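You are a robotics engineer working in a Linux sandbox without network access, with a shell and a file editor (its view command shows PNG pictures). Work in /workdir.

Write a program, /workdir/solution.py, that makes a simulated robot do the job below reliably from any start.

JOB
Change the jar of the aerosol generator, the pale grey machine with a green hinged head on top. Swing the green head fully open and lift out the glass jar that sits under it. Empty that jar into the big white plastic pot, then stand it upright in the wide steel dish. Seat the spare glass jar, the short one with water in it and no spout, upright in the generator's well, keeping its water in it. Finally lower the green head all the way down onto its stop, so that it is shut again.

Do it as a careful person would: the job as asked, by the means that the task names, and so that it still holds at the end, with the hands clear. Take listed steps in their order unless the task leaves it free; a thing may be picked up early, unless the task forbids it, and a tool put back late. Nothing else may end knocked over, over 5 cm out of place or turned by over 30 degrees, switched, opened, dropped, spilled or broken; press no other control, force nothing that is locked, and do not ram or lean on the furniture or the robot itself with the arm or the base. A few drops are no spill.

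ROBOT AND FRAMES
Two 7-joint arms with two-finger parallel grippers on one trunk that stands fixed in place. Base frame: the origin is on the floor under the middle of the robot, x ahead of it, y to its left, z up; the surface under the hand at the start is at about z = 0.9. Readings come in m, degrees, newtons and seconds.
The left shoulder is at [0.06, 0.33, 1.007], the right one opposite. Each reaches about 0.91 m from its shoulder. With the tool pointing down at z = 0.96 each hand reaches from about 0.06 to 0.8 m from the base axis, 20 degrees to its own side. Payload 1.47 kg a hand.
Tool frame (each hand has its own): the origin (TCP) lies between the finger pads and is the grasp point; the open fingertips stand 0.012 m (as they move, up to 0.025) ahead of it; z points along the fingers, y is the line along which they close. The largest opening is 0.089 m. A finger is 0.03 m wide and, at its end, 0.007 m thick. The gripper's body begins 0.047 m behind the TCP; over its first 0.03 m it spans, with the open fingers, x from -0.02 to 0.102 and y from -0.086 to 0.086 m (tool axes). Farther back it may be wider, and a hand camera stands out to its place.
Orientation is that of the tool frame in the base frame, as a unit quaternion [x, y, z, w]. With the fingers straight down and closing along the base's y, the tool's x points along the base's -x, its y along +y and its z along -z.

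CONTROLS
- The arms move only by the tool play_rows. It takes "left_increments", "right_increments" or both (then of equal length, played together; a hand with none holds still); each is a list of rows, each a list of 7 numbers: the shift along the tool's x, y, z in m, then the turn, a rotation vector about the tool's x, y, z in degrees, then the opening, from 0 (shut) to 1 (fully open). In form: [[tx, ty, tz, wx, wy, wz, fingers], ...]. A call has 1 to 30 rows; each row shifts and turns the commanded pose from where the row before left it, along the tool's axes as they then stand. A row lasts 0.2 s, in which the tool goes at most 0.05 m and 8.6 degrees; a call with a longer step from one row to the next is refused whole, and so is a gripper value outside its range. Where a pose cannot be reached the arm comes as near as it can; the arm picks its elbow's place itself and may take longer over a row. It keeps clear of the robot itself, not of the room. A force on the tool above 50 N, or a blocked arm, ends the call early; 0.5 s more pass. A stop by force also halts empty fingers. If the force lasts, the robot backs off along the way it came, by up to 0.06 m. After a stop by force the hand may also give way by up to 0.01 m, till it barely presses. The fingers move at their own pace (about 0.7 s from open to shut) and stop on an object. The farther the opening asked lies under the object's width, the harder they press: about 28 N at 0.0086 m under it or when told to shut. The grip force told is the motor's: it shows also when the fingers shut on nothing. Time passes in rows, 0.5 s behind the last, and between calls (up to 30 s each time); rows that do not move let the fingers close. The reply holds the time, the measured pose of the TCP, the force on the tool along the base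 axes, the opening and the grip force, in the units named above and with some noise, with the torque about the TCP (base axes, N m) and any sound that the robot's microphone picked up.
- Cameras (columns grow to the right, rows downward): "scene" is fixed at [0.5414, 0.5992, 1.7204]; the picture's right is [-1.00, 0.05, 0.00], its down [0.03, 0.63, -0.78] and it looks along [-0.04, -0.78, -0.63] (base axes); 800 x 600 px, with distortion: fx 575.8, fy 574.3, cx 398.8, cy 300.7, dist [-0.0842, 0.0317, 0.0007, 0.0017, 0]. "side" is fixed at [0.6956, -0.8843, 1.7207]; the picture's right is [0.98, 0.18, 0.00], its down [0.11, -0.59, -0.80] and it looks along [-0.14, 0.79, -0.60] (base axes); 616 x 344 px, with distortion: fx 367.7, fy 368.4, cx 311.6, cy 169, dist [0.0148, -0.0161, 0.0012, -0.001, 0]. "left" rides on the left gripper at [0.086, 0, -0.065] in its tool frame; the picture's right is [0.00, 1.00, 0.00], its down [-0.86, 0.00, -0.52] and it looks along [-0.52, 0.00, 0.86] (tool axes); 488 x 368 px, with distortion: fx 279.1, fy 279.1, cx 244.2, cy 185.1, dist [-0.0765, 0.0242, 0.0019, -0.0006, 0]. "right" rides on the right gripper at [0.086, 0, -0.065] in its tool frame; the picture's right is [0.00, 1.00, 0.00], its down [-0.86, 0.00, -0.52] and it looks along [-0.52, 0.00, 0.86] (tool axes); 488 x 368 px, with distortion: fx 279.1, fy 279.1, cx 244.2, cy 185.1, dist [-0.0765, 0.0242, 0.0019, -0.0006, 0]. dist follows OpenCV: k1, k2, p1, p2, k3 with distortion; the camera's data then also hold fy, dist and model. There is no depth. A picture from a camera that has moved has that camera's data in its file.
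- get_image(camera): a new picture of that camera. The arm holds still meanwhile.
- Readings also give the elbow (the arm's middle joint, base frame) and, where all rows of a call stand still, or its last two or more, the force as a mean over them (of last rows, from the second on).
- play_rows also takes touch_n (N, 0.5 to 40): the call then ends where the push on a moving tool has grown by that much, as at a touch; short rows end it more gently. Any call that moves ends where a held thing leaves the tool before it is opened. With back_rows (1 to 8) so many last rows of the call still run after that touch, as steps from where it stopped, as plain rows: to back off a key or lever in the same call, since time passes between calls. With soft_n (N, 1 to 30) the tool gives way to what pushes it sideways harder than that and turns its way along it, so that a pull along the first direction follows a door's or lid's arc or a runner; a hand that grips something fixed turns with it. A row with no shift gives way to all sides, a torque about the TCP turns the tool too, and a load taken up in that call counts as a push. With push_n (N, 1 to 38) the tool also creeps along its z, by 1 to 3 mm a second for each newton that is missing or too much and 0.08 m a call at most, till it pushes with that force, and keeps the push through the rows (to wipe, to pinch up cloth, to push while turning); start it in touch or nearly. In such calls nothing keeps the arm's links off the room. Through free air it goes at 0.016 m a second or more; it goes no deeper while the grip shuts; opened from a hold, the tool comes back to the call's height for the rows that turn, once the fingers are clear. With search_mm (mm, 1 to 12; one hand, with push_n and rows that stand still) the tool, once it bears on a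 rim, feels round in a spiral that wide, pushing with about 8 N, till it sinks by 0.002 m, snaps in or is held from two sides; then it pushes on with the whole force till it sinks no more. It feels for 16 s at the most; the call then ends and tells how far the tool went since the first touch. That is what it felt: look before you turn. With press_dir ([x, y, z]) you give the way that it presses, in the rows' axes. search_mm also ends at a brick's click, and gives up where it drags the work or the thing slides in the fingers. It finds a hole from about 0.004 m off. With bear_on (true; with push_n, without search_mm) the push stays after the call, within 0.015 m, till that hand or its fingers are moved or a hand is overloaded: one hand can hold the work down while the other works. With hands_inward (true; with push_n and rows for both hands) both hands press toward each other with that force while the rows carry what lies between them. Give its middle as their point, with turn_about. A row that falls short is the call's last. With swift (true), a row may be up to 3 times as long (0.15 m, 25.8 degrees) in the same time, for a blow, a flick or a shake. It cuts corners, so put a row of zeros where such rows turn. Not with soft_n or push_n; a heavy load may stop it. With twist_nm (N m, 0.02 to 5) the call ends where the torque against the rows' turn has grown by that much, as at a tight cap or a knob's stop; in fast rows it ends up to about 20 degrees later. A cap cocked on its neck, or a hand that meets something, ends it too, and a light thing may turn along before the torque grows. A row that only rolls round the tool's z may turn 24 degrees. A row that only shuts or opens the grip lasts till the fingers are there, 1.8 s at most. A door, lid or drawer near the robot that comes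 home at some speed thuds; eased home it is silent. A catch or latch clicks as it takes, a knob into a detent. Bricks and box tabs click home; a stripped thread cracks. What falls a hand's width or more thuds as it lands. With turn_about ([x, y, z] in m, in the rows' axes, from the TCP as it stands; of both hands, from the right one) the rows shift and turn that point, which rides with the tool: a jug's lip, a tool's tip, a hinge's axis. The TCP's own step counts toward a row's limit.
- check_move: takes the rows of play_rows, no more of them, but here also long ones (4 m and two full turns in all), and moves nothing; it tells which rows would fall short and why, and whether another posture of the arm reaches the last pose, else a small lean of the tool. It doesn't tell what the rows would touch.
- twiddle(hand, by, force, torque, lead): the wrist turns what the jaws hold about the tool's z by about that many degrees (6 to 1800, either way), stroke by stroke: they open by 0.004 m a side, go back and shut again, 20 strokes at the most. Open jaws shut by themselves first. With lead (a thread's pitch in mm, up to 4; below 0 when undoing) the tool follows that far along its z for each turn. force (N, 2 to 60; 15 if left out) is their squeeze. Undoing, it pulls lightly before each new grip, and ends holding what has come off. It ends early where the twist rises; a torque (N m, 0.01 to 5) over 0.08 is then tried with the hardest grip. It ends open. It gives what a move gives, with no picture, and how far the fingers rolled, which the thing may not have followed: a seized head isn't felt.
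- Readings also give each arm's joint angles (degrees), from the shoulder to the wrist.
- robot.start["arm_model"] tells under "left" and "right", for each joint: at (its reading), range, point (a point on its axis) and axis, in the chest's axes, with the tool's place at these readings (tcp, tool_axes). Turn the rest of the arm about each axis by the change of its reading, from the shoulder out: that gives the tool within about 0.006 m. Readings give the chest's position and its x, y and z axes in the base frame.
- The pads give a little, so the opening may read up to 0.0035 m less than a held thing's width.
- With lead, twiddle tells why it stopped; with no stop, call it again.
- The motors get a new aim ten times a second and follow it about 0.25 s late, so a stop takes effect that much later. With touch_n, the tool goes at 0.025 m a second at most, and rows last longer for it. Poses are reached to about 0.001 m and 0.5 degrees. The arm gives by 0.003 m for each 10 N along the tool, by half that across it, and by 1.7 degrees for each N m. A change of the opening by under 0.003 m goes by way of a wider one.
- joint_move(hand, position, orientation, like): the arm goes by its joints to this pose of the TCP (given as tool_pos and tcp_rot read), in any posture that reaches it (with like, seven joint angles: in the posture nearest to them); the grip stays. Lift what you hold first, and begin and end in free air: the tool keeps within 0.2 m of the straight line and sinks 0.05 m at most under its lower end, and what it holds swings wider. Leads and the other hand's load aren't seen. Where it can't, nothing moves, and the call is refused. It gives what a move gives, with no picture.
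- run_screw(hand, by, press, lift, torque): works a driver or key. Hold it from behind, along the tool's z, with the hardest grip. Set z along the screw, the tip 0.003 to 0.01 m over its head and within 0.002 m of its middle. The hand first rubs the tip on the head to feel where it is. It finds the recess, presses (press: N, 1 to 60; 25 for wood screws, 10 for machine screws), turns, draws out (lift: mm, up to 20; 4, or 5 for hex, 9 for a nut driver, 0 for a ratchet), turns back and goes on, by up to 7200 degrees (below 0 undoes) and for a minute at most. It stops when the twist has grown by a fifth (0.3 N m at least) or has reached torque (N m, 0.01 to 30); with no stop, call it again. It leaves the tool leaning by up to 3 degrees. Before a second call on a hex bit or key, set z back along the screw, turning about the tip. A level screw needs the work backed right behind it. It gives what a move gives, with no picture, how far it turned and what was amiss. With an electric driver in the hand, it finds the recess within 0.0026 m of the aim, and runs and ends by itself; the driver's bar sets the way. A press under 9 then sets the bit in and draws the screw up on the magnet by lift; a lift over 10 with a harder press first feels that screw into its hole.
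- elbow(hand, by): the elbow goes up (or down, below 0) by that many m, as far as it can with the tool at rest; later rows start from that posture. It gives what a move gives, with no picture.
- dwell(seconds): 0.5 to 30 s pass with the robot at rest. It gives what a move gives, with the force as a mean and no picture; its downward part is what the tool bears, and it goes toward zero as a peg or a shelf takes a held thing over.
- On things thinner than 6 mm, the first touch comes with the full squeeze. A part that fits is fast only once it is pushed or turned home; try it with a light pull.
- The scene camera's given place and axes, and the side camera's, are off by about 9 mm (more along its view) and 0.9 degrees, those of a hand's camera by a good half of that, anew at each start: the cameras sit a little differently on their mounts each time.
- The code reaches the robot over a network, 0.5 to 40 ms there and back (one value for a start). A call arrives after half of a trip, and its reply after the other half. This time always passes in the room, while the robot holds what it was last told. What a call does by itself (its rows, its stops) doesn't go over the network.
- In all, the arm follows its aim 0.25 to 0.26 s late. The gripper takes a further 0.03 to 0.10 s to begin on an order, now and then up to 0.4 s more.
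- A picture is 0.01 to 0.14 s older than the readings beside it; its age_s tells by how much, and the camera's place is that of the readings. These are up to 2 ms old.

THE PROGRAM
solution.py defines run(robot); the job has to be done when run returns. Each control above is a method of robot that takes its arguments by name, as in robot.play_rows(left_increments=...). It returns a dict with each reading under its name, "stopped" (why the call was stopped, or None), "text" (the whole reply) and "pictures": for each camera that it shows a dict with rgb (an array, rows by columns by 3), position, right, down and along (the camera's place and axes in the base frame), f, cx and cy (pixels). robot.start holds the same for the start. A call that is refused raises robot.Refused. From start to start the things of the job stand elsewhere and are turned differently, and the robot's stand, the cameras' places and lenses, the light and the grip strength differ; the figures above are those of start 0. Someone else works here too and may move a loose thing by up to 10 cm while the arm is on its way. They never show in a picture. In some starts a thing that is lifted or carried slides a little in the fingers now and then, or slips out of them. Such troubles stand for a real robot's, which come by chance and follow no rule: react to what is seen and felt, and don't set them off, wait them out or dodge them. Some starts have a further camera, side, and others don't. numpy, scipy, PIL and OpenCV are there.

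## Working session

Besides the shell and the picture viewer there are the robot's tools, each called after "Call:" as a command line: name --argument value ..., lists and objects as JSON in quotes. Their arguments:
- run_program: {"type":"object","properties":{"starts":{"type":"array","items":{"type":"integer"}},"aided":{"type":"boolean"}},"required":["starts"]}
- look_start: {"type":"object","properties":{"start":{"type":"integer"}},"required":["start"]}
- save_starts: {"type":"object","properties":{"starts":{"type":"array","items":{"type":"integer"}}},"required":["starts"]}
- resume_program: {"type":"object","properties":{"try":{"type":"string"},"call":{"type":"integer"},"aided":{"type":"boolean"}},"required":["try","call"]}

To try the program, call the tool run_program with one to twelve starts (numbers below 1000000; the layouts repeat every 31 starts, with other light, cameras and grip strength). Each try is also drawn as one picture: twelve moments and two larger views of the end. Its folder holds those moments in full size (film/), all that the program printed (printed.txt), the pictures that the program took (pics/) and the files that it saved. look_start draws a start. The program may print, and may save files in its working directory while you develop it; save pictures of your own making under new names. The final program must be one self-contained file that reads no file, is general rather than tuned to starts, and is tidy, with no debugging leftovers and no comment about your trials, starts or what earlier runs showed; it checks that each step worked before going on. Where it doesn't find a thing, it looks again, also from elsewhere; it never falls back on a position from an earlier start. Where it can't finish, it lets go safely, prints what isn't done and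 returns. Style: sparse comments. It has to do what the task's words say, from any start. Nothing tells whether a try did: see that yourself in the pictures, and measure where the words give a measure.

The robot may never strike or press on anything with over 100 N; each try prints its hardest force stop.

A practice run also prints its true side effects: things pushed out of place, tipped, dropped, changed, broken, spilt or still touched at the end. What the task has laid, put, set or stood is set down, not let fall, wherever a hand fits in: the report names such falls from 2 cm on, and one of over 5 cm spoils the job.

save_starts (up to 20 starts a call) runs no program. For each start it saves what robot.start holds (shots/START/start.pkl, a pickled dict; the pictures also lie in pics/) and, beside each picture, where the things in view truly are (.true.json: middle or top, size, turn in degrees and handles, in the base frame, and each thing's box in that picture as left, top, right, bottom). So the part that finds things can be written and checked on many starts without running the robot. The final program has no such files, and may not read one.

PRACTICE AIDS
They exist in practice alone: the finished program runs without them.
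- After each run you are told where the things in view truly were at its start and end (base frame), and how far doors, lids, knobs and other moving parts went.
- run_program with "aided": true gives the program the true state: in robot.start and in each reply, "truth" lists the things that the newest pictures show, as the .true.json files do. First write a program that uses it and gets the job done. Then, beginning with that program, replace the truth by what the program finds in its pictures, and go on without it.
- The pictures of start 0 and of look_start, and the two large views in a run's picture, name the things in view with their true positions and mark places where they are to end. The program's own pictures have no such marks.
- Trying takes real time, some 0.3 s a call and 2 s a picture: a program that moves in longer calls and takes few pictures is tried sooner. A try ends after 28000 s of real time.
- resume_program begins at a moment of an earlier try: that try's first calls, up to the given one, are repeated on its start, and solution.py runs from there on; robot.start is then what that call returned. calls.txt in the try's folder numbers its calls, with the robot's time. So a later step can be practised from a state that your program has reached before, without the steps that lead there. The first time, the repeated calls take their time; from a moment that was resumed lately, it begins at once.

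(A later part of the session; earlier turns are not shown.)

```bash
cd /workdir && cat src/a_core.py src/b1_view.py
```

```text
"""Changes the jar of the aerosol generator."""
from contextlib import suppress

import cv2
import numpy as np
from scipy import ndimage
from scipy.optimize import least_squares
from scipy.spatial.transform import Rotation

TABLE = 0.9
UP = np.array([0.0, 0.0, 1.0])
SIDES = ("left", "right")

JAR_R, JAR_H = 0.034, 0.079
WATER_R, WATER_LEVEL, JAR_FLOOR = 0.032, 0.021, 0.005
POT_R, POT_H = 0.061, 0.13
DISH_R, DISH_H, DISH_FLOOR = 0.074, 0.042, 0.014
OLD, SPARE, POT, DISH = "old jar", "spare jar", "pot", "dish"
SIZES = {OLD: (JAR_R, JAR_H), SPARE: (JAR_R, JAR_H), POT: (POT_R, POT_H), DISH: (DISH_R, DISH_H)}

# The generator's frame: origin in the middle of the well's floor, x toward the hinge.
WELL_H = 0.1
RING_R, RING_H = 0.0439, 0.0185
PIVOT = np.array([0.089, 0.0, 0.09])
PINCH = np.array([-0.064, 0.0, 0.094])
PLATE = np.array([[-0.0492, -0.0394, 0.0824], [0.0936, 0.0394, 0.1]])
PLATE_ROUNDING = 0.004
TAB_WIDTH = 0.036
HEAD_OPEN = 100.0

MAX_OPENING = 0.0886
GRIP_HEIGHT = 0.046
CARRY_Z = 1.075


class Failure(Exception):
    pass


class Slipped(Exception):
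    pass


# ---------------------------------------------------------------- geometry

def vec(x, y, z):
    return np.stack(np.broadcast_arrays(x, y, z), -1).astype(float)


def heading(azimuth):
    a = np.radians(azimuth)
    return vec(np.cos(a), np.sin(a), 0.0)


def turn(axis, degrees):
    return Rotation.from_rotvec(np.asarray(axis) * np.radians(degrees)[..., None]).as_matrix()


def apply(rot, v):
    return (rot @ np.asarray(v)[..., None])[..., 0]


def facing(azimuth, pitch):
    """Tool axes with the fingers closing level and the camera on top; pitch is downward."""
    a, p = np.radians(azimuth), np.radians(pitch)
    x = vec(np.sin(p) * np.cos(a), np.sin(p) * np.sin(a), np.cos(p))
    z = vec(np.cos(p) * np.cos(a), np.cos(p) * np.sin(a), -np.sin(p))
    return np.stack([x, np.cross(z, x), z], -1)


def rotvec(rot):
    return Rotation.from_matrix(rot).as_rotvec()


def wrap(degrees):
    return (np.asarray(degrees) + 180.0) % 360.0 - 180.0


def tip_ahead(opening):
    """How far the fingertips stand ahead of the TCP; they swing on 55 mm links."""
    return np.sqrt(0.055 ** 2 - (0.0355 - (MAX_OPENING - opening) / 2) ** 2) - 0.030


def line(a, b):
    """The straight path between two poses, as a function on 0..1."""
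    spin = rotvec(np.swapaxes(a[1], -1, -2) @ b[1])
    return lambda t: (a[0] + (b[0] - a[0]) * t, a[1] @ Rotation.from_rotvec(spin * t).as_matrix())


def steps_for(path, step, degrees):
    poses = [path(t) for t in np.linspace(0, 1, 7)]
    most = 0.0
    for (p0, r0), (p1, r1) in zip(poses, poses[1:]):
        angle = np.linalg.norm(rotvec(np.swapaxes(r0, -1, -2) @ r1), axis=-1).max()
        most = max(most, np.linalg.norm(p1 - p0, axis=-1).max() / step, np.degrees(angle) / degrees)
    return max(1, int(np.ceil(6 * most)))


def above(foot, azimuth=0.0, back=0.0):
    return foot * [1, 1, 0] + UP * CARRY_Z - heading(azimuth) * back


def in_well(foot):
    return foot[2] > TABLE + WELL_H / 2


def pour_foot(pot, azimuth, aside):
    return pot + UP * (POT_H + 0.025) - heading(azimuth + aside) * (JAR_R + 0.012)


class Generator:
    def __init__(self, well, yaw, angle=0.0):
        self.well, self.yaw, self.angle = np.array(well, float), float(yaw), float(angle)
        self.axes = turn(UP, self.yaw)

    def door(self, azimuth):
        """Where a jar's foot passes on its way into or out of the well."""
        return above(self.well, self.yaw + wrap(azimuth - self.yaw) / 2, 0.12)

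    def point(self, local):
        return self.well + np.asarray(local) @ self.axes.T

    def head_point(self, local, angle):
        return self.point(PIVOT + (np.asarray(local) - PIVOT) @ turn([0, 1, 0], angle).T)

    def head_frame(self):
        return self.head_point([0, 0, 0], self.angle), self.axes @ turn([0, 1, 0], self.angle)

    def view_pose(self, angle):
        t = angle / HEAD_OPEN
        return self.point([-0.14 + 0.11 * t, 0, 0.17 + 0.065 * t]), facing(self.yaw, 24.0 - 21.0 * t)

    def pinch_pose(self, angle, back=0.0, tilt=12.0):
        """The fingertips on the tab's edges; the tab swivels between them as the head swings."""
        rot = facing(self.yaw, tilt * (1 - angle / HEAD_OPEN) - 5.0 * angle / HEAD_OPEN)
        depth = 0.004 - 0.001 * angle / HEAD_OPEN
        return self.head_point(PINCH, angle) + rot @ [0.009, 0, depth - tip_ahead(TAB_WIDTH) - back], rot

    def swing(self, start, end):
        return lambda t: self.pinch_pose(start + (end - start) * t)

    def press_pose(self, stop, gap):
        """Shut fingertips `gap` off the head where it lies on a stop, on the side that pushes it there."""
        if stop == HEAD_OPEN:
            rot, edge = facing(self.yaw, -5.0), self.head_point([-0.042, 0, 0.083 - gap], stop)
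        else:
            rot, edge = facing(self.yaw, 25.0), self.head_point([-0.06, 0, 0.098 + gap], stop)
        return edge + rot @ [0.015, 0, -tip_ahead(0.0)], rot


class Grasp:
    """A jar in the fingers: the tool's pitch with the jar upright, and the TCP from the jar's foot."""

    def __init__(self, pitch, ahead=-0.003, height=GRIP_HEIGHT, level=WATER_LEVEL, rim=JAR_H):
        self.pitch, self.ahead, self.height, self.level, self.rim = pitch, ahead, height, level, rim

    def pose(self, foot, azimuth, back=0.0):
        rot = facing(azimuth, self.pitch)
        return foot + heading(azimuth) * self.ahead + UP * self.height - rot[..., 2] * back, rot

    def carry(self, foot0, azimuth0, foot1, azimuth1):
        return lambda t: self.pose(foot0 + (foot1 - foot0) * t, azimuth0 + wrap(azimuth1 - azimuth0) * t)

    def pouring(self, pot, azimuth, aside, tilt):
        """The jar tipped about its lip over the pot, `aside` degrees off the way the hand points."""
        way = heading(azimuth + aside)
        lip = pot + UP * (POT_H + max(JAR_H * np.cos(np.radians(tilt)) + 0.025, 0.05)) - way * 0.012
        p, rot = self.pose(lip - UP * JAR_H - way * JAR_R, azimuth)
        tip = turn(np.cross(UP, way), tilt)
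        return lip + apply(tip, p - lip), tip @ rot


# ---------------------------------------------------------------- arm model and planning

# Balls round the links: link, middle from the shoulder with all joints at zero, radius. Offsets count both ways.
LINK_BALLS = np.array([[link, x, s * y, z, r] for link, x, y, z, r in (
    (0, 0, 0, -0.2, 0.06), (0, 0, 0, -0.1, 0.056), (1, 0, 0, 0, 0.062),
    (2, 0, 0.06, 0, 0.058), (2, 0, 0.07, 0.06, 0.05), (2, 0, 0.035, 0.125, 0.058), (2, 0, 0, 0.19, 0.056),
    (3, 0.02, 0, 0.25, 0.06), (3, 0.052, 0, 0.293, 0.058),
    (4, 0.052, 0.06, 0.293, 0.052), (4, 0.03, 0.065, 0.35, 0.048), (4, -0.01, 0.03, 0.41, 0.055),
    (4, -0.025, 0, 0.45, 0.052),
    (5, -0.025, 0, 0.52, 0.05), (5, -0.025, 0.04, 0.58, 0.042), (5, -0.025, 0.04, 0.635, 0.047),
    (6, -0.025, 0, 0.635, 0.05), (6, -0.065, 0, 0.635, 0.046), (6, -0.101, 0, 0.625, 0.046),
    (6, -0.101, 0, 0.68, 0.045)) for s in ((1, -1) if y else (1,))])
# Balls round the hand in the tool frame.
HAND_BALLS = np.array(
    [[0, 0, -0.16, 0.047], [0.092, 0, -0.076, 0.02], [0.06, 0, -0.105, 0.016], [-0.044, 0, -0.102, 0.022]]
    + [[0, s * y, z, r] for s in (1, -1) for y, z, r in (
        (0.02, -0.108, 0.038), (0.064, -0.062, 0.022), (0.026, -0.068, 0.021),
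        (0.056, -0.03, 0.016), (0.046, -0.002, 0.014))])
MAST_BALLS = np.array([[-0.08, 0, z, 0.04] for z in np.arange(0.8, 1.5, 0.06)] + [[-0.07, 0, 1.56, 0.12]])


class Arm:
    """Kinematics for many postures at once (rows of q, in radians)."""

    def __init__(self, start, side):
        model = start["arm_model"][side]
        chest_axes = np.array(start["chest axes"]).T
        chest = np.array(start["chest position"])
        self.zero = np.radians(model["at"])
        self.low, self.high = np.radians(model["range"]).T
        self.points = np.array(model["point"]) @ chest_axes.T + chest
        axes = np.array(model["axis"]) @ chest_axes.T
        self.axes = axes / np.linalg.norm(axes, axis=1)[:, None]
        self.cross = np.array([np.cross(np.eye(3), a) for a in self.axes])
        self.tcp = chest_axes @ model["tcp"] + chest
        self.tool = Rotation.from_matrix(chest_axes @ np.array(model["tool_axes"]).T).as_matrix()
        self.shoulder = self.points[1]
        self.link = np.r_[LINK_BALLS[:, 0].astype(int), [7] * len(HAND_BALLS)]
        self.radii = np.r_[LINK_BALLS[:, 4], HAND_BALLS[:, 3]]
        rots, shifts = self.frames(np.zeros((1, 7)))
        links = LINK_BALLS[:, 0].astype(int)
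        middles = LINK_BALLS[:, 1:4] + self.shoulder - shifts[0, links]
        self.middles = np.r_[apply(np.swapaxes(rots[0, links], 1, 2), middles),
                             self.tcp + HAND_BALLS[:, :3] @ self.tool.T]

    def frames(self, q):
        rots, shifts = [np.broadcast_to(np.eye(3), (len(q), 3, 3))], [np.zeros((len(q), 3))]
        for i, k in enumerate(self.cross):
            a = (q[:, i] - self.zero[i])[:, None, None]
            rots.append(rots[-1] @ (np.eye(3) + np.sin(a) * k + (1 - np.cos(a)) * (k @ k)))
            shifts.append(shifts[-1] + (rots[-2] - rots[-1]) @ self.points[i])
        return np.stack(rots, 1), np.stack(shifts, 1)

    def pose(self, q):
        rots, shifts = self.frames(q)
        return rots[:, 7] @ self.tcp + shifts[:, 7], rots[:, 7] @ self.tool

    def balls(self, q):
        rots, shifts = self.frames(q)
        return np.einsum("nbij,bj->nbi", rots[:, self.link], self.middles) + shifts[:, self.link]

    def rates(self, q):
        """The tool's pose, how each joint moves it, and how each joint lifts the elbow."""
        rots, shifts = self.frames(q)
        p = rots[:, 7] @ self.tcp + shifts[:, 7]
        axes = np.einsum("nbij,bj->nbi", rots[:, :7], self.axes)
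        points = np.einsum("nbij,bj->nbi", rots[:, :7], self.points) + shifts[:, :7]
        lift = np.cross(axes, points[:, 3:4] - points)[..., 2] * (np.arange(7) < 3)
        return (p, rots[:, 7] @ self.tool), np.concatenate([np.cross(axes, p[:, None] - points), axes], 2), lift

    @staticmethod
    def least_change(rates, motion):
        square = np.swapaxes(rates, 1, 2) @ rates + 1e-5 * np.eye(6)
        return (rates @ np.linalg.solve(square, motion[..., None]))[..., 0]

    def toward(self, q, pose, rounds=2):
        """Least-change steps to a pose, as the robot takes them; gives the postures and their misses."""
        for k in range(rounds + 1):
            (p, rot), rates, _ = self.rates(q)
            error = np.c_[pose[0] - p, rotvec(pose[1] @ np.swapaxes(rot, 1, 2))]
            if k == rounds:
                return q, np.linalg.norm(error * [1, 1, 1, 0.2, 0.2, 0.2], axis=1)
            dq = self.least_change(rates, error)
            q = np.clip(q + dq / np.maximum(1.0, np.abs(dq).max(1, keepdims=True) / 0.6), self.low, self.high)

    def raising(self, q):
        """The postures on the elbow's way up, with the tool at rest; it stops just short of the top."""
        pose, postures, heights = self.pose(q), [], []
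        for _ in range(11):
            rots, shifts = self.frames(q)
            postures.append(q)
            heights.append(rots[:, 3, 2] @ self.points[3] + shifts[:, 3, 2])
            _, rates, lift = self.rates(q)
            way = lift - self.least_change(rates, np.einsum("nj,njk->nk", lift, rates))
            q = self.toward(q + 0.25 * way / (np.linalg.norm(way, axis=1, keepdims=True) + 1e-9), pose, 1)[0]
        left = np.max(heights, 0) - heights
        last = np.argmax(left < 0.0035, 0) * (left[0] > 0.005)
        return [np.array(postures)[last * k // 3, np.arange(len(q))] for k in (1, 2, 3)]


def box_distance(points, low, high):
    d = np.maximum(np.asarray(low) - points, points - np.asarray(high))
    return np.linalg.norm(np.maximum(d, 0), axis=-1) + np.minimum(d.max(-1), 0)


class Room:
    """What the arms have to keep clear of."""
    CELL = 0.01
    CORNER = np.array([0.1, -0.9, TABLE])
    SHAPE = (90, 180, 45)

    def __init__(self):
        self.generator = None
        self.feet = {}
        self.clutter = None

    @classmethod
    def cells(cls):
        x, y = (np.indices(cls.SHAPE[:2]) + 0.5) * cls.CELL
        return cls.CORNER + vec(x, y, 0.0)

    def set_clutter(self, heights):
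        free = (np.arange(self.SHAPE[2]) + 0.5) * self.CELL > heights[..., None]
        self.clutter = (ndimage.distance_transform_edt(free) * self.CELL - 0.002).astype(np.float32)

    def distance(self, points, ignore=()):
        d = box_distance(points, [0.14, -2, 0], [2, 2, TABLE])
        if self.clutter is None:
            d = np.minimum(d, box_distance(points, [0.22, -2, 0], [2, 2, TABLE + 0.15]))
            d = np.minimum(d, 0.68 - points[..., 0])
        else:
            cells = (points - self.CORNER) / self.CELL - 0.5
            outside = np.linalg.norm(cells - np.clip(cells, 0, np.array(self.SHAPE) - 1), axis=-1) * self.CELL
            field = ndimage.map_coordinates(self.clutter, np.moveaxis(cells, -1, 0), order=1, mode="nearest")
            d = np.minimum(d, field + outside)
        if self.generator is None:
            return np.minimum(d, 0.45 - points[..., 0] + np.maximum(0.35 - np.abs(points[..., 1]), 0))
        local = (points - self.generator.well) @ self.generator.axes
        boxes = [([-0.09, -0.09, -0.1], [0.115, 0.09, 0.0]),  # body
                 ([0.055, -0.05, 0.0], [0.115, 0.05, 0.11]),  # hinge post
                 ([0.045, -2, 0.37], [1, 2, 1]),  # shelf
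                 ([0.2, -2, -1], [1, 2, 1]),  # wall
                 ([-0.28, 0.7, -1], [1, 2, 1])]  # tall apparatus at the bench's far end
        for low, high in boxes:
            d = np.minimum(d, box_distance(local, low, high))
        if "head" not in ignore:
            local = PIVOT + (local - PIVOT) @ turn([0, 1, 0], self.generator.angle)
            d = np.minimum(d, box_distance(local, [-0.078, -0.042, 0.08], [0.095, 0.042, 0.125]))
            d = np.minimum(d, box_distance(local, [0.011, -0.005, 0.014], [0.021, 0.005, 0.08]))  # dip tube
        for name, foot in self.feet.items():
            if name not in ignore:
                radius, height = SIZES[name]
                side = np.linalg.norm(points[..., :2] - foot[:2], axis=-1) - radius
                top = points[..., 2] - foot[2] - height
                d = np.minimum(d, np.hypot(np.maximum(side, 0), np.maximum(top, 0))
                               + np.minimum(np.maximum(side, top), 0))
        return d


class Plans:
    """Candidate ways of doing a move, each followed through the arm model and given a cost."""
    TOO_COSTLY = 8.0

    def __init__(self, arm, room, others, q, **choices):
        self.arm, self.room, self.others = arm, room, others
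        self.q = q
        self.choices = choices
        self.worst = np.zeros((len(q), 4))
        self.extra = np.zeros(len(q))

    def __getitem__(self, name):
        return self.choices[name]

    def cost(self):
        return ((self.worst ** 2) @ [4.0, 2.0, 2.0, 1.0] + self.extra
< truncated lines 348-371 >
...1, -6]].mean(1, keepdims=True)], 1)
            radii, link = np.r_[radii, 0.05], np.r_[link, 7]
        moving = link >= 2
        moving[len(arm.link):] = loaded == "clear"
        gaps = self.room.distance(balls[:, moving], ignore) - radii[moving]
        room = (1 - gaps / np.where(link[moving] == 7, 0.02, 0.045)).max(1)

        def gap(a, ra, b, rb):
            square = (a ** 2).sum(-1)[..., None] + (b ** 2).sum(-1)[..., None, :] - 2 * a @ np.swapaxes(b, -1, -2)
            return (np.sqrt(np.maximum(square, 0)) - ra[:, None] - rb).min((1, 2))

        own = np.minimum(gap(balls[:, link >= 5], radii[link >= 5], balls[:, link <= 2], radii[link <= 2]),
                         gap(balls[:, link == 7], radii[link == 7], balls[:, link == 3], radii[link == 3]))
        own = np.minimum(own, gap(balls[:, link >= 3], radii[link >= 3], self.others[:, :3], self.others[:, 3]) - 0.022)
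        wrist = gap(balls[:, link == 7][:, 1:], radii[link == 7][1:], balls[:, link == 5], radii[link == 5])
        ends = np.degrees(np.minimum(q - arm.low, arm.high - q)).min(1)
        return np.c_[room, np.maximum(1 - (own - 0.01) / 0.05, 1 - wrist / 0.03), 1 - (ends - 3) / 22].clip(0)

    def check(self, allowed=0.0, **context):
        crowding = self.crowding(self.q, **context)
        self.worst[:, :3] = np.maximum(self.worst[:, :3], np.where(crowding > allowed, crowding, 0))

    def raise_elbow(self, **context):
        start = self.q
        for self.q in self.arm.raising(start):
            self.check(**context)
        self.extra += 0.03 * np.linalg.norm(self.q - start, axis=1)

    def follow(self, path, stride=1.0, leaving=False, **context):
        """With `leaving`, nearness that is there already isn't counted while it fades."""
        allowed = self.crowding(self.q[:1], **context) + 0.02 if leaving else 0.0
        count = steps_for(path, 0.03 * stride, 7.0 * stride)
        last = path(0.0)
        for t in np.linspace(0, 1, count + 1)[1:]:
            pose = path(t)
            q, miss = self.arm.toward(self.q, pose)
            if np.mean(miss > 0.001) > 0.2:
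                q, miss = self.arm.toward(q, pose, 3)
            moved = np.linalg.norm(q - self.q, axis=1)
            size = (np.linalg.norm(pose[0] - last[0], axis=-1) / 0.2 + 0.02
                    + np.linalg.norm(rotvec(np.swapaxes(last[1], -1, -2) @ pose[1]), axis=-1))
            self.q, last = q, pose
            self.extra += 0.015 * moved + np.where(miss > 0.002, self.TOO_COSTLY, 0)
            self.worst[:, 3] = np.maximum(self.worst[:, 3], (moved / size - 2.5) / 5)
            self.check(allowed * (t < 1), **context)


# ---------------------------------------------------------------- pictures

GLASS_TINT = 0.02


class View:
    """A picture with the lens distortion taken out. `mount` corrects the camera's place and is shared."""
    BORDER = 24

    def __init__(self, camera, picture, mount, hand=None):
        self.camera, self.mount = camera, mount
        self.given = (np.array(picture["position"], float), Rotation.from_matrix(
            np.c_[picture["right"], picture["down"], picture["along"]]).as_matrix())
        lens = np.array([[picture["f"], 0, picture["cx"]], [0, picture.get("fy", picture["f"]), picture["cy"]], [0, 0, 1]])
        self.lens = lens + [[0, 0, self.BORDER], [0, 0, self.BORDER], [0, 0, 0]]
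        height, width = picture["rgb"].shape[:2]
        u, v = cv2.initUndistortRectifyMap(lens, np.array(picture.get("dist", [0.0] * 5), float), None, self.lens,
                                           (width + 2 * self.BORDER, height + 2 * self.BORDER), cv2.CV_32FC1)
        self.rgb = cv2.remap(picture["rgb"].astype(np.float32), u, v, cv2.INTER_CUBIC, borderMode=cv2.BORDER_REPLICATE)
        self.rgb = self.rgb.clip(0, 255)
        self.framed = ((u > 2) & (u < width - 3) & (v > 2) & (v < height - 3)).astype(np.uint8)
        self.valid = self.framed.copy()
        if hand:
            self.mask_fingers(*hand)
        self.hand, self.fields = hand, {}

    def pose(self, mount=None):
        mount = self.mount if mount is None else mount
        p, rot = self.given
        return p + rot @ mount[:3], rot @ Rotation.from_rotvec(mount[3:]).as_matrix()

    def project(self, points, mount=None):
        p, rot = self.pose(mount)
        image = (points - p) @ (self.lens @ rot.T).T
        return image[..., :2] / np.maximum(image[..., 2:], 1e-3)

    def rays(self, pixels, mount=None):
        p, rot = self.pose(mount)
        ways = np.c_[pixels, np.ones(len(pixels))] @ (rot @ np.linalg.inv(self.lens)).T
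        return p, ways / np.linalg.norm(ways, axis=1, keepdims=True)

    def at_height(self, pixels, z):
        p, ways = self.rays(pixels)
        return p + ways * (z - p[2]) / np.minimum(ways[:, 2:], -1e-3)

    def mask_fingers(self, pose, opening):
        inner, tip = opening / 2 - 0.004, tip_ahead(opening) + 0.006
        for sign in (1, -1):
            corners = [[x, sign * y, z] for x in (-0.02, 0.02) for y, z in (
                (inner, tip), (inner + 0.016, tip), (inner + 0.036, -0.045), (inner - 0.004, -0.045))]
            outline = cv2.convexHull(self.project(pose[0] + corners @ pose[1].T).astype(np.int32))
            cv2.fillConvexPoly(self.valid, outline, 0)

    def mask_balls(self, balls):
        p, rot = self.pose()
        for ball, pixel, depth in zip(balls, self.project(balls[:, :3]), (balls[:, :3] - p) @ rot[:, 2]):
            if depth > 0.15:
                cv2.circle(self.valid, pixel.astype(int).tolist(), int(self.lens[0, 0] * ball[3] / depth), 0, -1)

    def field(self, name):
        if name not in self.fields:
            self.fields[name] = getattr(self, "_" + name)()
        return self.fields[name]

    def _dark(self):
        return -np.sqrt(self.rgb.mean(2) / np.percentile(self.rgb.mean(2), 90))

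    def _balanced(self):
        grey = self.rgb.mean(2)
        low, high = np.percentile(grey[self.valid > 0], [55, 92])
        return self.rgb / np.median(self.rgb[(grey >= low) & (grey <= high) & (self.valid > 0)], 0).clip(1)

    def _green(self):
        """The blue-green of the generator's head."""
        r, g, b = np.moveaxis(self.field("balanced"), 2, 0)
        return (np.minimum(g, b) - r - np.maximum(b - g, 0)).clip(0)

    def _tint(self):
        """The faint blue-green of the jars' glass and of water."""
        return cv2.GaussianBlur(self.field("balanced") @ np.float32([-1, 0.5, 0.5]), (0, 0), 1.0)

    def _glare(self):
        return cv2.dilate((self.rgb.max(2) > 251).astype(np.float32), np.ones((3, 3)))

    def _grain(self):
        """Which way the edges run, as cosine and sine of twice their angle; faint and strong edges count alike."""
        grey = cv2.GaussianBlur(self.field("dark"), (0, 0), 0.8)
        gx, gy = (cv2.Sobel(grey, cv2.CV_32F, k, 1 - k, scale=0.125) for k in (1, 0))
        square = gx ** 2 + gy ** 2
        floor = (3 * np.median(np.sqrt(square))) ** 2
        crest = square / (cv2.dilate(square, np.ones((5, 5))) + floor)
        return np.dstack([gx ** 2 - gy ** 2, 2 * gx * gy]) * (crest / (square + 1e-12))[..., None]

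    def _bare(self):
        """Wide stretches of plain, pale surface: nothing stands in front of these."""
        grey = self.blurred("dark", 0.8)
        slope = np.hypot(*(cv2.Sobel(grey, cv2.CV_32F, k, 1 - k, scale=0.125) for k in (1, 0)))
        colour = self.blurred("balanced", 1.5)
        plain = (slope < 0.006) & (np.ptp(colour, axis=2) < 0.09) & (colour.mean(2) > 0.6) & (self.valid > 0)
        plain = cv2.morphologyEx(plain.astype(np.uint8), cv2.MORPH_OPEN, np.ones((5, 5)))
        _, labels, stats, _ = cv2.connectedComponentsWithStats(plain, connectivity=4)
        return cv2.erode(plain * (stats[:, cv2.CC_STAT_AREA] > 0.03 * plain.size)[labels], np.ones((3, 3)))

    def blurred(self, name, sigma):
        if (name, sigma) not in self.fields:
            self.fields[name, sigma] = cv2.GaussianBlur(self.field(name), (0, 0), sigma)
        return self.fields[name, sigma]

    def sample(self, image, pixels):
        flat = np.ascontiguousarray(pixels, np.float32).reshape(-1, 2)
        rows = np.resize(flat, (len(flat) // 1024 + 1, 1024, 2))
        values = cv2.remap(image, rows, None, cv2.INTER_LINEAR).reshape(-1, *image.shape[2:])
        return values[:len(flat)].reshape(pixels.shape[:-1] + image.shape[2:])

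    def across(self, curve):
        """A curve's pixels and its outward normals in the picture."""
        p, rot = self.pose()
        matrix = (self.lens @ rot.T).astype(np.float32)
        image = (curve.reshape(-1, 3).astype(np.float32) @ matrix.T).reshape(curve.shape)
        point = image[..., 0, :] - matrix @ p.astype(np.float32)
        pixels = point[..., :2] / np.maximum(point[..., 2:], 1e-3)
        (ax, ay), (ox, oy) = ([image[..., k, i] - pixels[..., i] * image[..., k, 2] for i in (0, 1)] for k in (1, 2))
        scale = np.sign(ay * ox - ax * oy) / (np.hypot(ax, ay) + 1e-9)
        return pixels, np.stack([ay * scale, -ax * scale], -1)

    def edge_along(self, curve, blur):
        """How well the picture's edges follow a curve, and where the curve is in view."""
        pixels, normals = self.across(curve)
        grain = self.sample(self.blurred("grain", blur), pixels)
        x, y = normals[..., 0], normals[..., 1]
        return (grain[..., 0] * (x * x - y * y) + grain[..., 1] * 2 * x * y) * np.hypot(1, blur / 1.2), self.shows(pixels)

    def glass_inside(self, curve, blur):
        """How well a curve has glass or water on its inner side, and where the curve is in view."""
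        pixels, normals = self.across(curve)
        tint, width = self.blurred("tint", blur / 2), 1.0 + blur
        step = (self.sample(tint, pixels - normals * width) - self.sample(tint, pixels + normals * width)) / GLASS_TINT
        clear = self.sample(self.blurred("glare", width), pixels) < 0.15
        return np.tanh(step) * np.exp(-(step / 5) ** 2) * clear, self.shows(pixels) * clear

    def shows(self, pixels):
        return self.sample(self.valid, pixels)

    def snap(self, name, curve, reach, least):
        """Where, across the curve, a field drops outward most steeply: pixels, normals and which were found."""
        pixels, normals = self.across(curve)
        offsets = np.arange(-reach - 1.5, reach + 1.6, 0.5)
        lines = pixels[:, None] + normals[:, None] * offsets[:, None]
        drop = -ndimage.gaussian_filter1d(self.sample(self.field(name), lines), 2.0, order=1, mode="nearest") * 2
        k = np.argmax((drop * np.exp(-0.5 * (offsets / (1.2 * reach)) ** 2))[:, 2:-2], 1) + 2
        a, b, c = (drop[np.arange(len(k)), k + i] for i in (-1, 0, 1))
        shift = offsets[k] + 0.25 * np.clip((c - a) / np.maximum(2 * b - a - c, 1e-9), -2, 2)
        return pixels + normals * shift[:, None], normals, (b > least) & (np.abs(shift) < reach)

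    def _features(self):
        grey = cv2.resize(-self.field("dark"), None, fx=2, fy=2, interpolation=cv2.INTER_CUBIC)
        mask = cv2.resize(cv2.erode(self.valid, np.ones((9, 9))), grey.shape[::-1])
        sift = cv2.SIFT_create(1200, 3, 0.015, 10, 1.6, enable_precise_upscale=True)
        points, looks = sift.detectAndCompute((235 * grey).clip(0, 255).astype(np.uint8), mask)
        return np.array([p.pt for p in points]).reshape(-1, 2) / 2 - 0.25, looks


# A curve is an array of [point, tangent, outward direction] along it.
def segment(a, b, outward, count=8):
    a, b = np.asarray(a, float), np.asarray(b, float)
    points = a + (b - a) * (np.arange(count)[:, None] + 0.5) / count
    return np.stack(np.broadcast_arrays(points, (b - a) / np.linalg.norm(b - a), outward), 1)


def circle(radius, height, count=48):
    angles = np.arange(count) * 360.0 / count
    return np.stack([heading(angles) * radius + UP * height, heading(angles + 90), heading(angles)], 1)


def placed(curve, origin, axes=np.eye(3)):
    curve = curve @ np.swapaxes(axes, -1, -2)[..., None, :, :]
    return curve + np.asarray(origin)[..., None, None, :] * [[1], [0], [0]]


def softened(errors):
    """Residuals that give little weight to outliers."""
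    return np.sign(errors) * np.sqrt(np.log1p(errors ** 2))


# Edges of a finger from the middle of its pad's tip: start, end, outward direction.
FINGER_EDGES = np.array([
    [0.015, 0.003, -0.002, 0.015, 0.0065, -0.002, 0, 0, 1],
    [0.01, 0.0, -0.0018, -0.012, 0.0, -0.0018, 0, 0, 1],
    [-0.0145, 0.0, -0.004, -0.0145, 0.0, -0.028, -1, 0, 0],
    [0.015, 0.0075, -0.004, 0.015, 0.0075, -0.014, 0, 1, 0],
    [0.015, 0.0085, -0.02, 0.015, 0.0085, -0.036, 0, 1, 0]])


def finger_outline(pose, opening):
    edges = np.concatenate([segment(*edge.reshape(3, 3), 4) for edge in FINGER_EDGES])
    edges = placed(edges, [0, opening / 2, tip_ahead(opening)])
    return placed(np.r_[edges, edges * [1, -1, 1]], *pose)


def matches(a, b):
    (pa, la), (pb, lb) = a.field("features"), b.field("features")
    if min(len(pa), len(pb)) < 2:
        return np.zeros((0, 2)), np.zeros((0, 2))
    pairs = [m for m, n in cv2.BFMatcher().knnMatch(la, lb, k=2) if m.distance < 0.78 * n.distance]
    return pa[[m.queryIdx for m in pairs]], pb[[m.trainIdx for m in pairs]]


def calibrate(views, mounts):
    """Finds how the cameras sit: rays to the same detail have to meet, and the fingers have to show where they are."""
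    cameras = list(mounts)
    spread = np.ravel([[0.005] * 3 + [0.006] * 3 if c in SIDES else [0.008] * 3 + [0.012] * 3 for c in cameras])

    def mount(x, view):
        return x.reshape(-1, 6)[cameras.index(view.camera)]

    def misses(x, a, b, pa, pb):
        (oa, ra), (ob, rb) = a.rays(pa, mount(x, a)), b.rays(pb, mount(x, b))
        na, nb = np.cross(oa - ob, rb), np.cross(oa - ob, ra)
        return (na * ra).sum(1) / np.sqrt((na ** 2).sum(1) / a.lens[0, 0] ** 2 + (nb ** 2).sum(1) / b.lens[0, 0] ** 2)

    pairs = [(a, b, *matches(a, b)) for k, a in enumerate(views) for b in views[:k]
             if np.linalg.norm(a.given[0] - b.given[0]) > 0.04]
    x = np.ravel([mounts[c] for c in cameras])
    for gate, scale, reach in ((25.0, 4.0, 0), (6.0, 1.2, 14), (2.0, 0.5, 5), (2.0, 0.4, 2.5)):
        near = [(a, b, pa[k], pb[k]) for a, b, pa, pb in pairs for k in [np.abs(misses(x, a, b, pa, pb)) < gate]
                if k.sum() > 3]
        fingers = [(view, curve[:, 0], *view.snap("dark", curve, reach, 0.03)) for view in views
                   if view.hand and reach for curve in [finger_outline(*view.hand)]]

        def errors(x):
            off = [misses(x, *pair) / scale for pair in near]
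            off += [((view.project(points, mount(x, view)) - pixels) * normals).sum(1)[found] / (2 * scale)
                    for view, points, pixels, normals, found in fingers]
            return np.r_[softened(np.concatenate(off + [[]])), x / spread]

        x = least_squares(errors, x, x_scale=spread, max_nfev=10).x
        for camera, values in zip(cameras, x.reshape(-1, 6)):
            mounts[camera][:] = values
```

```bash
cd /workdir && sed -n 345,375p src/a_core.py; cat src/b2_fit.py src/b3_eyes.py
```

```text
    def cost(self):
        return ((self.worst ** 2) @ [4.0, 2.0, 2.0, 1.0] + self.extra
                + self.TOO_COSTLY * (self.worst[:, :3].max(1) >= 1))

    def select(self, index):
        self.q, self.worst, self.extra = self.q[index], self.worst[index], self.extra[index]
        self.choices = {name: values[index] for name, values in self.choices.items()}

    def keep(self, count):
        self.select(np.argsort(self.cost())[:count])

    def branch(self, count):
        self.select(np.arange(count) % len(self.q))
        return count

    def best(self):
        cost = self.cost()
        k = int(np.argmin(cost))
        return dict({name: values[k] for name, values in self.choices.items()}, cost=cost[k], worst=self.worst[k], q=self.q[k])

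    def crowding(self, q, ignore=(), loaded=False):
        """Nearness to the room, to the robot itself and to the joints' ends; 1 means touching."""
        arm = self.arm
        balls, radii, link = arm.balls(q), arm.radii, arm.link
        if loaded:
            balls = np.concatenate([balls, balls[:, [-1, -6]].mean(1, keepdims=True)], 1)
            radii, link = np.r_[radii, 0.05], np.r_[link, 7]
        moving = link >= 2
        moving[len(arm.link):] = loaded == "clear"
        gaps = self.room.distance(balls[:, moving], ignore) - radii[moving]


# ---------------------------------------------------------------- shapes and their fits

GLASS_R, GLASS_H = 0.0335, 0.078
RIMS = {POT: ((0.0595, 0.13), (0.056, 0.012)), DISH: ((0.075, 0.04), (0.063, 0.012))}


def cylinder_outline(foot, axes, radius, height, eye, count=48):
    """The outline of cylinders as seen from `eye`: the far part of the top, the near part of the foot, the sides."""
    local = apply(np.swapaxes(axes, -1, -2), eye - foot)
    bearing = np.degrees(np.arctan2(local[..., 1:2], local[..., :1]))
    half = np.degrees(np.arccos(np.minimum(radius / np.hypot(local[..., :1], local[..., 1:2]), 1)))
    around = (np.arange(count) + 0.5) * 360.0 / count - 180.0
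    out = heading(bearing + around)
    arcs = np.stack([out * radius + UP * height * (np.abs(around) > half)[..., None], np.cross(UP, out), out], -2)
    ups = (np.arange(count // 8) + 0.5) / (count // 8)
    out = heading(bearing + half * np.repeat([1, -1], len(ups)))
    sides = np.stack(np.broadcast_arrays(out * radius + UP * height * np.tile(ups, 2)[:, None], UP, out), -2)
    return placed(np.concatenate([arcs, sides], -3), foot, axes)


def plate_outline(eye):
    """Edges of the head's plate between a face turned to `eye` and one turned away, in the head's frame."""
    edges = []
    for along in range(3):
        i, j = (along + 1) % 3, (along + 2) % 3
        for a, b in ((0, 0), (0, 1), (1, 0), (1, 1)):
            ends, out = PLATE.copy(), np.zeros(3)
            ends[:, i], ends[:, j], out[i], out[j] = PLATE[a, i], PLATE[b, j], 2 * a - 1, 2 * b - 1
            turned = ((eye - ends[0]) * out)[[i, j]]
            if turned.prod() < 0:
                ends -= out * PLATE_ROUNDING * (1 - np.hypot(*turned) / np.abs(turned).sum())
                ends[:, along] += [0.004, -0.004]
                edges.append(segment(*ends, out, (16, 12, 1)[along]))
    return np.concatenate(edges)


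def leaning(lean):
    """Axes of jars whose tops lean by these degrees toward x and y."""
    return Rotation.from_rotvec(np.radians(vec(-lean[..., 1], lean[..., 0], 0.0)).reshape(-1, 3)).as_matrix().reshape(
        lean.shape[:-1] + (3, 3))


def pooled(results, doubt):
    """The mean support over all that is in view; `doubt` is a share of a picture counted as showing nothing."""
    return (sum((support * seen).mean(-1) for support, seen in results)
            / (sum(seen.mean(-1) for _, seen in results) + doubt))


def support(name, views, feet, slack, axes=np.eye(3), water=WATER_LEVEL):
    """How well the pictures bear out a thing at each of these places, give or take `slack` (about 0 to 1)."""
    count = 24 if slack > 0.003 else 48
    feet = feet + (UP - axes[..., 2]) * GRIP_HEIGHT
    results = []
    for view in views:
        eye = view.pose()[0]
        pixels = slack * view.lens[0, 0] / np.median(np.linalg.norm(feet + UP * 0.04 - eye, axis=-1))
        blur = float(np.clip(np.round(pixels * 2) / 2, 1.0, 8.0))
        if name in RIMS:
            results += [view.edge_along(placed(circle(*rim, count), feet), blur) for rim in RIMS[name]]
            if name == POT:
                results.append(view.edge_along(cylinder_outline(feet, axes, POT_R, POT_H, eye, count), blur))
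        else:
            results.append(view.glass_inside(cylinder_outline(feet, axes, GLASS_R, GLASS_H, eye, count), blur))
            if water is not None:
                surface = feet + axes[..., 2] * np.asarray(water)[..., None]
                results.append(view.glass_inside(placed(circle(WATER_R, 0, count), surface), blur))
    return pooled(results, 0.25 * len(results) / np.sqrt(len(views)))


def candidates(name, views, middle, reach, rng, count=4, **look):
    """The places within `reach` of `middle`, at its height, where the thing shows best: (support, foot), best first."""
    x, y = np.meshgrid(*(np.arange(-r, r + 0.004, 0.008) for r in reach), indexing="ij")
    places = middle + vec(x, y, 0.0)
    coarse = np.concatenate([support(name, views, part, 0.004, **look)
                             for part in np.array_split(places, 1 + x.size // 1500)])
    peaks = np.where(coarse == ndimage.maximum_filter(coarse, 7), coarse, -1).ravel()
    found = []
    for place in places.reshape(-1, 3)[np.argsort(-peaks)[:count]]:
        for slack in (0.0025, 0.001):
            shift, score = climb(lambda s: support(name, views, place + vec(*s.T, 0.0), slack, **look),
                                 [0, 0], [1.5 * slack] * 2, rng, 3, 40)
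            place = place + vec(*shift, 0.0)
        found.append((score, place))
    return sorted(found, key=lambda item: -item[0])


def fit_leaning(name, views, foot, rng, water):
    """A jar near `foot` that may stand tilted on something: (support, foot, axes)."""
    x = np.r_[foot, 0.0, 0.0]
    for slack, spread in ((0.003, [0.005, 0.005, 0.005, 8, 8]), (0.001, [0.0015, 0.0015, 0.0015, 2, 2])):
        x, score = climb(lambda s: support(name, views, s[:, :3], slack, leaning(s[:, 3:]), water), x, spread, rng)
    return score, x[:3], leaning(x[3:])


def climb(score, start, spread, rng, rounds=7, count=200):
    """Random search for the best score, narrowing round the best samples."""
    best, mean, root = np.array(start, float), np.array(start, float), np.diag(spread)
    for k in range(rounds):
        samples = np.r_[[best], mean + rng.normal(size=(count, len(mean))) @ root.T]
        scores = score(samples)
        order = np.argsort(-scores)[:count // 8]
        best, mean = samples[order[0]], samples[order].mean(0)
        scatter = np.cov(samples[order].T) + 0.1 * root @ root.T
        root = np.linalg.cholesky(scatter + 1e-14 * np.eye(len(mean)))
    return best, scores.max()


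def fit_generator(views, gen, spread, reaches):
    """Fits the head's plate and the well's ring to the edges near them.

    `spread` is how sure x, y, z, yaw and angle are beforehand. Also gives how many points of each lie on an edge."""
    def frames(x):
        g = Generator(x[:3], *x[3:])
        return g.head_frame(), (g.well, g.axes)

    start = np.r_[gen.well, gen.yaw, gen.angle]
    x = start
    for reach in reaches:
        nudged = [frames(x + step) for step in np.diag(spread) * 0.01]
        rows, offsets, parts = [], [], []
        for view in views:
            for part, (origin, axes) in enumerate(frames(x)):
                eye = (view.pose()[0] - origin) @ axes
                local = cylinder_outline(np.zeros(3), np.eye(3), RING_R, RING_H, eye) if part else plate_outline(eye)
                curve = placed(local, origin, axes)
                pixels, normals, found = view.snap("dark" if part else "green", curve, reach, 0.02)
                found &= view.shows(pixels) > 0
                if part:
                    found &= view.sample(view.blurred("green", 2.0), pixels) < 0.04
                here = view.project(curve[:, 0])
                rates = [((view.project(placed(local, *n[part])[:, 0]) - here) * normals).sum(1) for n in nudged]
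                rows.append(np.transpose(rates)[found] * 100)
                offsets.append(((pixels - here) * normals).sum(1)[found])
                parts += [part] * found.sum()
        rows, offsets, change = np.concatenate(rows), np.concatenate(offsets), np.zeros(5)
        for scale in np.geomspace(reach, max(0.6, reach / 6), 6):
            weighted = rows.T / (scale ** 2 + (rows @ change - offsets) ** 2)
            change = np.linalg.solve(weighted @ rows + np.eye(5), weighted @ offsets - (x - start) / spread)
        x = x + change * spread
    return Generator(x[:3], *x[3:]), np.bincount(np.int_(parts), np.abs(rows @ change - offsets) < 1.2, 2)


def spot_head(view):
    """The shut head as the patch of its colour that is nearest its size: its middle, and how well the size fits."""
    colour = cv2.GaussianBlur(view.field("balanced"), (0, 0), 1.0)
    mask = (view.blurred("green", 1.0) > 0.4 * colour.max(2) + 0.02) & (view.valid > 0)
    size = np.prod(np.ptp(PLATE, axis=0)[:2])
    best = None, 0.0
    for contour in cv2.findContours(mask.astype(np.uint8), cv2.RETR_EXTERNAL, cv2.CHAIN_APPROX_NONE)[0]:
        points = view.at_height(contour[:, 0], TABLE + WELL_H + PLATE[:, 2].mean())[:, :2].astype(np.float32)
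        middle, sides, _ = cv2.minAreaRect(points)
        ratio = cv2.contourArea(points) / (1.2 * size)
        fit = min(ratio, 1 / (ratio + 1e-9)) * (max(sides) < 0.22)
        if fit > best[1]:
            best = np.array(middle), fit
    return best


def head_angle(view, gen):
    """Roughly how far the head is open."""
    green, scores = view.blurred("green", 2.0), []
    angles = np.arange(0.0, HEAD_OPEN + 1)
    for angle in angles:
        origin, axes = Generator(gen.well, gen.yaw, angle).head_frame()
        pixels, normals = view.across(placed(plate_outline((view.pose()[0] - origin) @ axes), origin, axes))
        scores.append(np.sum(view.sample(green, pixels - 3 * normals) - view.sample(green, pixels + 3 * normals)))
    return angles[np.argmax(scores)]


def fit_held(view, pose, grasp, rng, standing):
    """The grasp as the jar's rim and water line show it, and how well each of the two shows.

    While the jar is still standing its height is known, and the water's level is measured instead."""
    azimuth = np.degrees(np.arctan2(pose[1][0, 1], -pose[1][1, 1]))
    forward, across = heading(azimuth), heading(azimuth + 90)
    tilt = np.degrees(np.arctan2(-pose[1][:, 2] @ UP, pose[1][:, 2] @ forward)) - grasp.pitch
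    start = np.array([grasp.ahead, grasp.height, tilt, 0.0, grasp.level, grasp.rim])

    def parts(x, blur):
        axes = turn(across, x[:, 2])
        feet = pose[0] - apply(axes, x[:, :1] * forward + x[:, 1:2] * UP) + x[:, 3:4] * across
        rim = placed(circle(JAR_R, 0, 64), feet + axes[..., 2] * x[:, 5:6], axes)
        water = placed(circle(WATER_R, 0, 48), feet + axes[..., 2] * x[:, 4:5])
        return [pooled([(view.glass_inside(curve, blur)[0] + 0.5 * view.edge_along(curve, blur)[0],
                         view.sample(view.framed, view.across(curve)[0]))], 0.05) for curve in (rim, water)]

    def search(origin, spread, blur):
        def score(steps):
            x = origin + steps * spread
            rim, water = parts(x, blur)
            return (rim + water * (1.0 if grasp.level > JAR_FLOOR else 0.35)
                    - 0.12 * (1 - 1 / (1 + ((x[:, 2] - tilt) / 4) ** 2)) - (x[:, 3] / 0.006) ** 2)
        steps, best = climb(score, np.zeros(6), np.ones(6), rng, 6, 300)
        return best, origin + steps * spread

    if standing:
        free, guesses = np.array([1, 0, 0, 1, 1, 1]), [(0.0, [0.003, 0, 0, 0.001, 0.004, 0.002])]
    else:
        free = np.array([1, 1, 1, 1, 0, 0])
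        guesses = [(0.0, [0.003, 0.003, 2, 0.0005, 0, 0]), (0.008, [0.005, 0.008, 7, 0.0005, 0, 0]),
                   (0.024, [0.005, 0.008, 4, 0.0005, 0, 0])]
    rough = [search(start + [0, slide, 0, 0, 0, 0], spread, 4.0)[1] for slide, spread in guesses]
    _, x = max((search(x, free * [0.0007, 0.001, 1, 0.0004, 0.0015, 0.001], 1.0) for x in rough), key=lambda r: r[0])
    return Grasp(grasp.pitch + tilt - x[2], *x[[0, 1, 4, 5]]), *(part[0] for part in parts(x[None], 1.0))


def level_slice(views, z, step, shape):
    """The pictures laid on a level plane: how well their edges agree there, and in how many it shows bare."""
    grain, seen, bare = (np.zeros(shape + extra, np.float32) for extra in ((2,), (), ()))
    for view in views:
        p, rot = view.pose()
        if p[2] < z + 0.06:
            continue
        plane = view.lens @ rot.T @ np.c_[[0, step, 0], [step, 0, 0], vec(*Room.CORNER[:2] + step / 2, z) - p]
        ahead = plane[2, 0] * np.arange(shape[1]) + plane[2, 1] * np.arange(shape[0])[:, None] + plane[2, 2] > 0
        grey, plain = (cv2.warpPerspective(image, plane, shape[::-1], flags=cv2.INTER_LINEAR | cv2.WARP_INVERSE_MAP,
                                           borderValue=outside)
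                       for image, outside in ((np.where(view.valid, view.blurred("dark", 0.7), np.nan), np.nan),
                                              (view.field("bare"), 0)))
        gx, gy = (cv2.Sobel(grey, cv2.CV_32F, k, 1 - k, scale=0.125) for k in (1, 0))
        known = np.isfinite(gx + gy) & ahead
        gx[~known] = gy[~known] = 0
        square = gx ** 2 + gy ** 2 + 0.012 ** 2
        grain += np.dstack([(gx ** 2 - gy ** 2) / square, 2 * gx * gy / square])
        seen += known
        bare += plain * ahead * (1.0 if view.hand else 0.5)
    return cv2.GaussianBlur(np.hypot(*np.moveaxis(grain, 2, 0)) / (seen + 1), (0, 0), 1.2) * (seen >= 4), bare


def clutter_heights(views, gen, feet):
    """How high other things than those of the job stand on each cell of the table."""
    fine = 4
    step, shape = Room.CELL / fine, (Room.SHAPE[0] * fine, Room.SHAPE[1] * fine)
    on_table = level_slice(views, TABLE, step, shape)[1] >= 2
    hidden, highest_edge, highest_hidden = np.ones(shape, bool), np.zeros(shape), np.zeros(shape)
    for height in np.arange(0.0175, 0.33, 0.005):
        agreement, bare = level_slice(views, TABLE + height, step, shape)
        hidden &= bare < 1
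        highest_hidden[hidden] = height
        highest_edge[hidden & (agreement > 0.42 + max(height - 0.13, 0) * 1.5)] = height
    highest_edge[:np.argmax(on_table.mean(1) > 0.2) + round(0.03 / step)] = 0

    edges, hull = (np.percentile(heights.reshape(Room.SHAPE[0], fine, Room.SHAPE[1], fine), 70, axis=(1, 3))
                   for heights in (highest_edge, highest_hidden))
    for name, foot in feet.items():
        near = np.linalg.norm((Room.cells() - foot)[..., :2], axis=2) - SIZES[name][0]
        edges[near < (0.03 if name in RIMS else 0.014)] = hull[near < 0.014] = 0
    edges = ndimage.maximum_filter(np.minimum(edges, ndimage.rank_filter(edges, -4, 5)), 3)
    # Thin things show few edges toward the back of the bench, so there all that may hide something counts.
    x, y, _ = np.moveaxis((Room.cells() - gen.well) @ gen.axes, 2, 0)
    heights = np.minimum(hull, np.maximum(edges, np.interp(x, [-0.12, -0.09, -0.03, 0.0], [0, 0.15, 0.15, 0.33])))
    return np.where((np.abs(y) < 0.16) & (x > -0.2), np.minimum(heights, 0.085), heights)


# ---------------------------------------------------------------- looking

class Eyes:
    # The support that a thing needs where it is expected; elsewhere it needs CLEARLY times as much.
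    SURE = {POT: 0.18, DISH: 0.21, OLD: 0.3, SPARE: 0.3}
    CLEARLY = 1.4

    def __init__(self, job):
        self.job, self.room, self.rng = job, job.room, job.rng
        pictures = job.robot.start["pictures"]
        self.mounts = {camera: np.zeros(6) for camera in pictures}
        self.start_views = [self.view(camera, picture) for camera, picture in pictures.items()]
        self.calibrated = False
        self.axes = dict.fromkeys(SIZES, np.eye(3))

    def view(self, camera, picture):
        hands = {hand.side: (hand.pose, hand.opening) for hand in self.job.hands}
        view = View(camera, picture, self.mounts[camera], hands.get(camera))
        for hand in self.job.hands:
            view.mask_balls(hand.balls())
        return view

    def take(self, camera):
        return self.view(camera, self.job.robot.get_image(camera=camera)["pictures"][camera])

    def take_fixed(self):
        return [self.take(camera) for camera in self.mounts if camera not in SIDES]

    def water(self, name):
        return None if name == OLD and self.job.emptied else WATER_LEVEL

    def spot_generator(self, views):
        middle, fit = max(map(spot_head, views), key=lambda spot: spot[1])
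        if fit > 0.35:
            self.room.generator = Generator([middle[0] - PLATE[:, 0].mean(), middle[1], TABLE + WELL_H], 0.0)
        return fit > 0.35

    def locate_generator(self, views):
        middles = [middle for middle, fit in map(spot_head, views) if fit > 0.4]
        if not middles:
            return False
        gen = self.room.generator
        gen.well[:2] = np.median(middles, 0) - [PLATE[:, 0].mean(), 0]
        gen, (on_head, _) = fit_generator(views, gen, np.array([0.02, 0.02, 0.0001, 5, 3]), (8, 4, 2.5, 2))
        if on_head > 60:
            self.room.generator, self.room.feet[OLD] = gen, gen.well
        return on_head > 60

    def survey(self, views):
        """Finds the things of the job and the clutter in pictures from all round; gives what didn't show."""
        room = self.room
        if not self.calibrated:
            calibrate(views + self.start_views, self.mounts)
            views = views + [view for view in self.start_views if view.hand]
            self.calibrated = self.locate_generator(views)
        if not self.calibrated:
            return "generator"
        for name in (POT, DISH):
            score, foot = self.on_table(name, views)[0]
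            if score < self.CLEARLY * self.SURE[name]:
                return name
            room.feet[name] = foot
        # The jars look alike, so the one whose place is known has to be accounted for first.
        for name in sorted((OLD, SPARE), key=lambda jar: jar not in room.feet):
            foot = room.feet.get(name)
            covered = foot is not None and in_well(foot) and room.generator.angle < HEAD_OPEN / 2
            if not (covered or foot is not None and self.near(name, views) or self.anywhere(name, views)):
                return name
        room.set_clutter(clutter_heights(views, room.generator, room.feet))
        return None

    def on_table(self, name, views):
        middle = vec(*self.room.generator.point([-0.29, 0, 0])[:2], TABLE)
        return candidates(name, views, middle, (0.32, 0.66), self.rng, 5, water=self.water(name))

    def credible(self, name, score, foot):
        """Not the place of the other jar, nor, unless it shows clearly, that of something else."""
        other = self.room.feet.get({OLD: SPARE, SPARE: OLD}.get(name))
        if other is not None and np.linalg.norm(foot - other) < 0.05:
            return False
        return (score > 1.8 * self.SURE[name] or self.room.clutter is None
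                or self.room.distance((foot + UP * 0.06)[None], (name, "head"))[0] > 0.015)

    def anywhere(self, name, views):
        """Looks for a jar on the table, in the dish and in the well, whose ring hides much of it."""
        feet, water, needed = self.room.feet, self.water(name), self.CLEARLY * self.SURE[name]
        found = self.on_table(name, views)
        for place, reach, hidden in ((feet[DISH] + UP * DISH_FLOOR, 0.04, 0.0), (self.room.generator.well, 0.004, 0.17)):
            score, foot = candidates(name, views, place, (reach, reach), self.rng, 1, water=water)[0]
            found.append((score + hidden, foot))
        found = [(score, foot, np.eye(3)) for score, foot in found if self.credible(name, score, foot)]
        if not any(score > needed + 0.08 or score > needed and in_well(foot) for score, foot, _ in found):
            found = [fit_leaning(name, views, foot, self.rng, water) for _, foot, _ in found]
        for score, foot, axes in sorted(found, key=lambda item: -item[0]):
            if score > needed and axes[2, 2] > np.cos(np.radians(25)):
                feet[name], self.axes[name] = foot, axes
                return True
        return False

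    def near(self, name, views):
        """Looks for a thing at and round its last place."""
        sure, look = self.SURE[name], dict(axes=self.axes[name], water=self.water(name))
        best, place = candidates(name, views, self.room.feet[name], (0.004, 0.004), self.rng, 1, **look)[0]
        if best < self.CLEARLY * sure:
            for score, foot in candidates(name, views, self.room.feet[name], (0.12, 0.12), self.rng, **look):
                if score > max(1.15 * sure, best + 0.04) and self.credible(name, score, foot):
                    best, place = score, foot
        if best > sure:
            self.room.feet[name] = place
        return best > sure

    def find(self, name, hand):
        views = [self.take(hand.side)]
        if hand.grasp:
            self.held(hand, views[0])
            views += self.take_fixed()
        return self.near(name, views)

    def head(self, hand):
        view, gen = self.take(hand.side), self.room.generator
        angle, spread = head_angle(view, gen), np.array([0.0015, 0.0015, 0.0007, 0.4, 3])
        fits = [fit_generator([view], Generator(gen.well, gen.yaw, angle + off), spread, (5, 2.5, 2)) for off in (0, -4, 4)]
        gen, (on_head, _) = max(fits, key=lambda fit: fit[1][0])
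        if on_head > 15:
            self.room.generator = gen
        return on_head > 15

    def well(self, hand):
        gen = self.room.generator
        gen.well = vec(*gen.well[:2], TABLE + WELL_H)
        gen, (_, on_ring) = fit_generator([self.take(hand.side)], gen, np.array([0.003, 0.003, 0.0002, 0.3, 0.1]), (5, 2.5, 2))
        if on_ring > 25:
            self.room.generator = gen
        return self.room.generator.well

    def held(self, hand, view=None, standing=False):
        """Sees how the jar sits in the fingers."""
        grasp, rim, _ = fit_held(view or self.take(hand.side), hand.pose, hand.grasp, self.rng, standing)
        if rim > 0.3:
            hand.grasp = grasp

    def shows_water(self, hand):
        return fit_held(self.take(hand.side), hand.pose, hand.grasp, self.rng, False)[2] > 0.55
```

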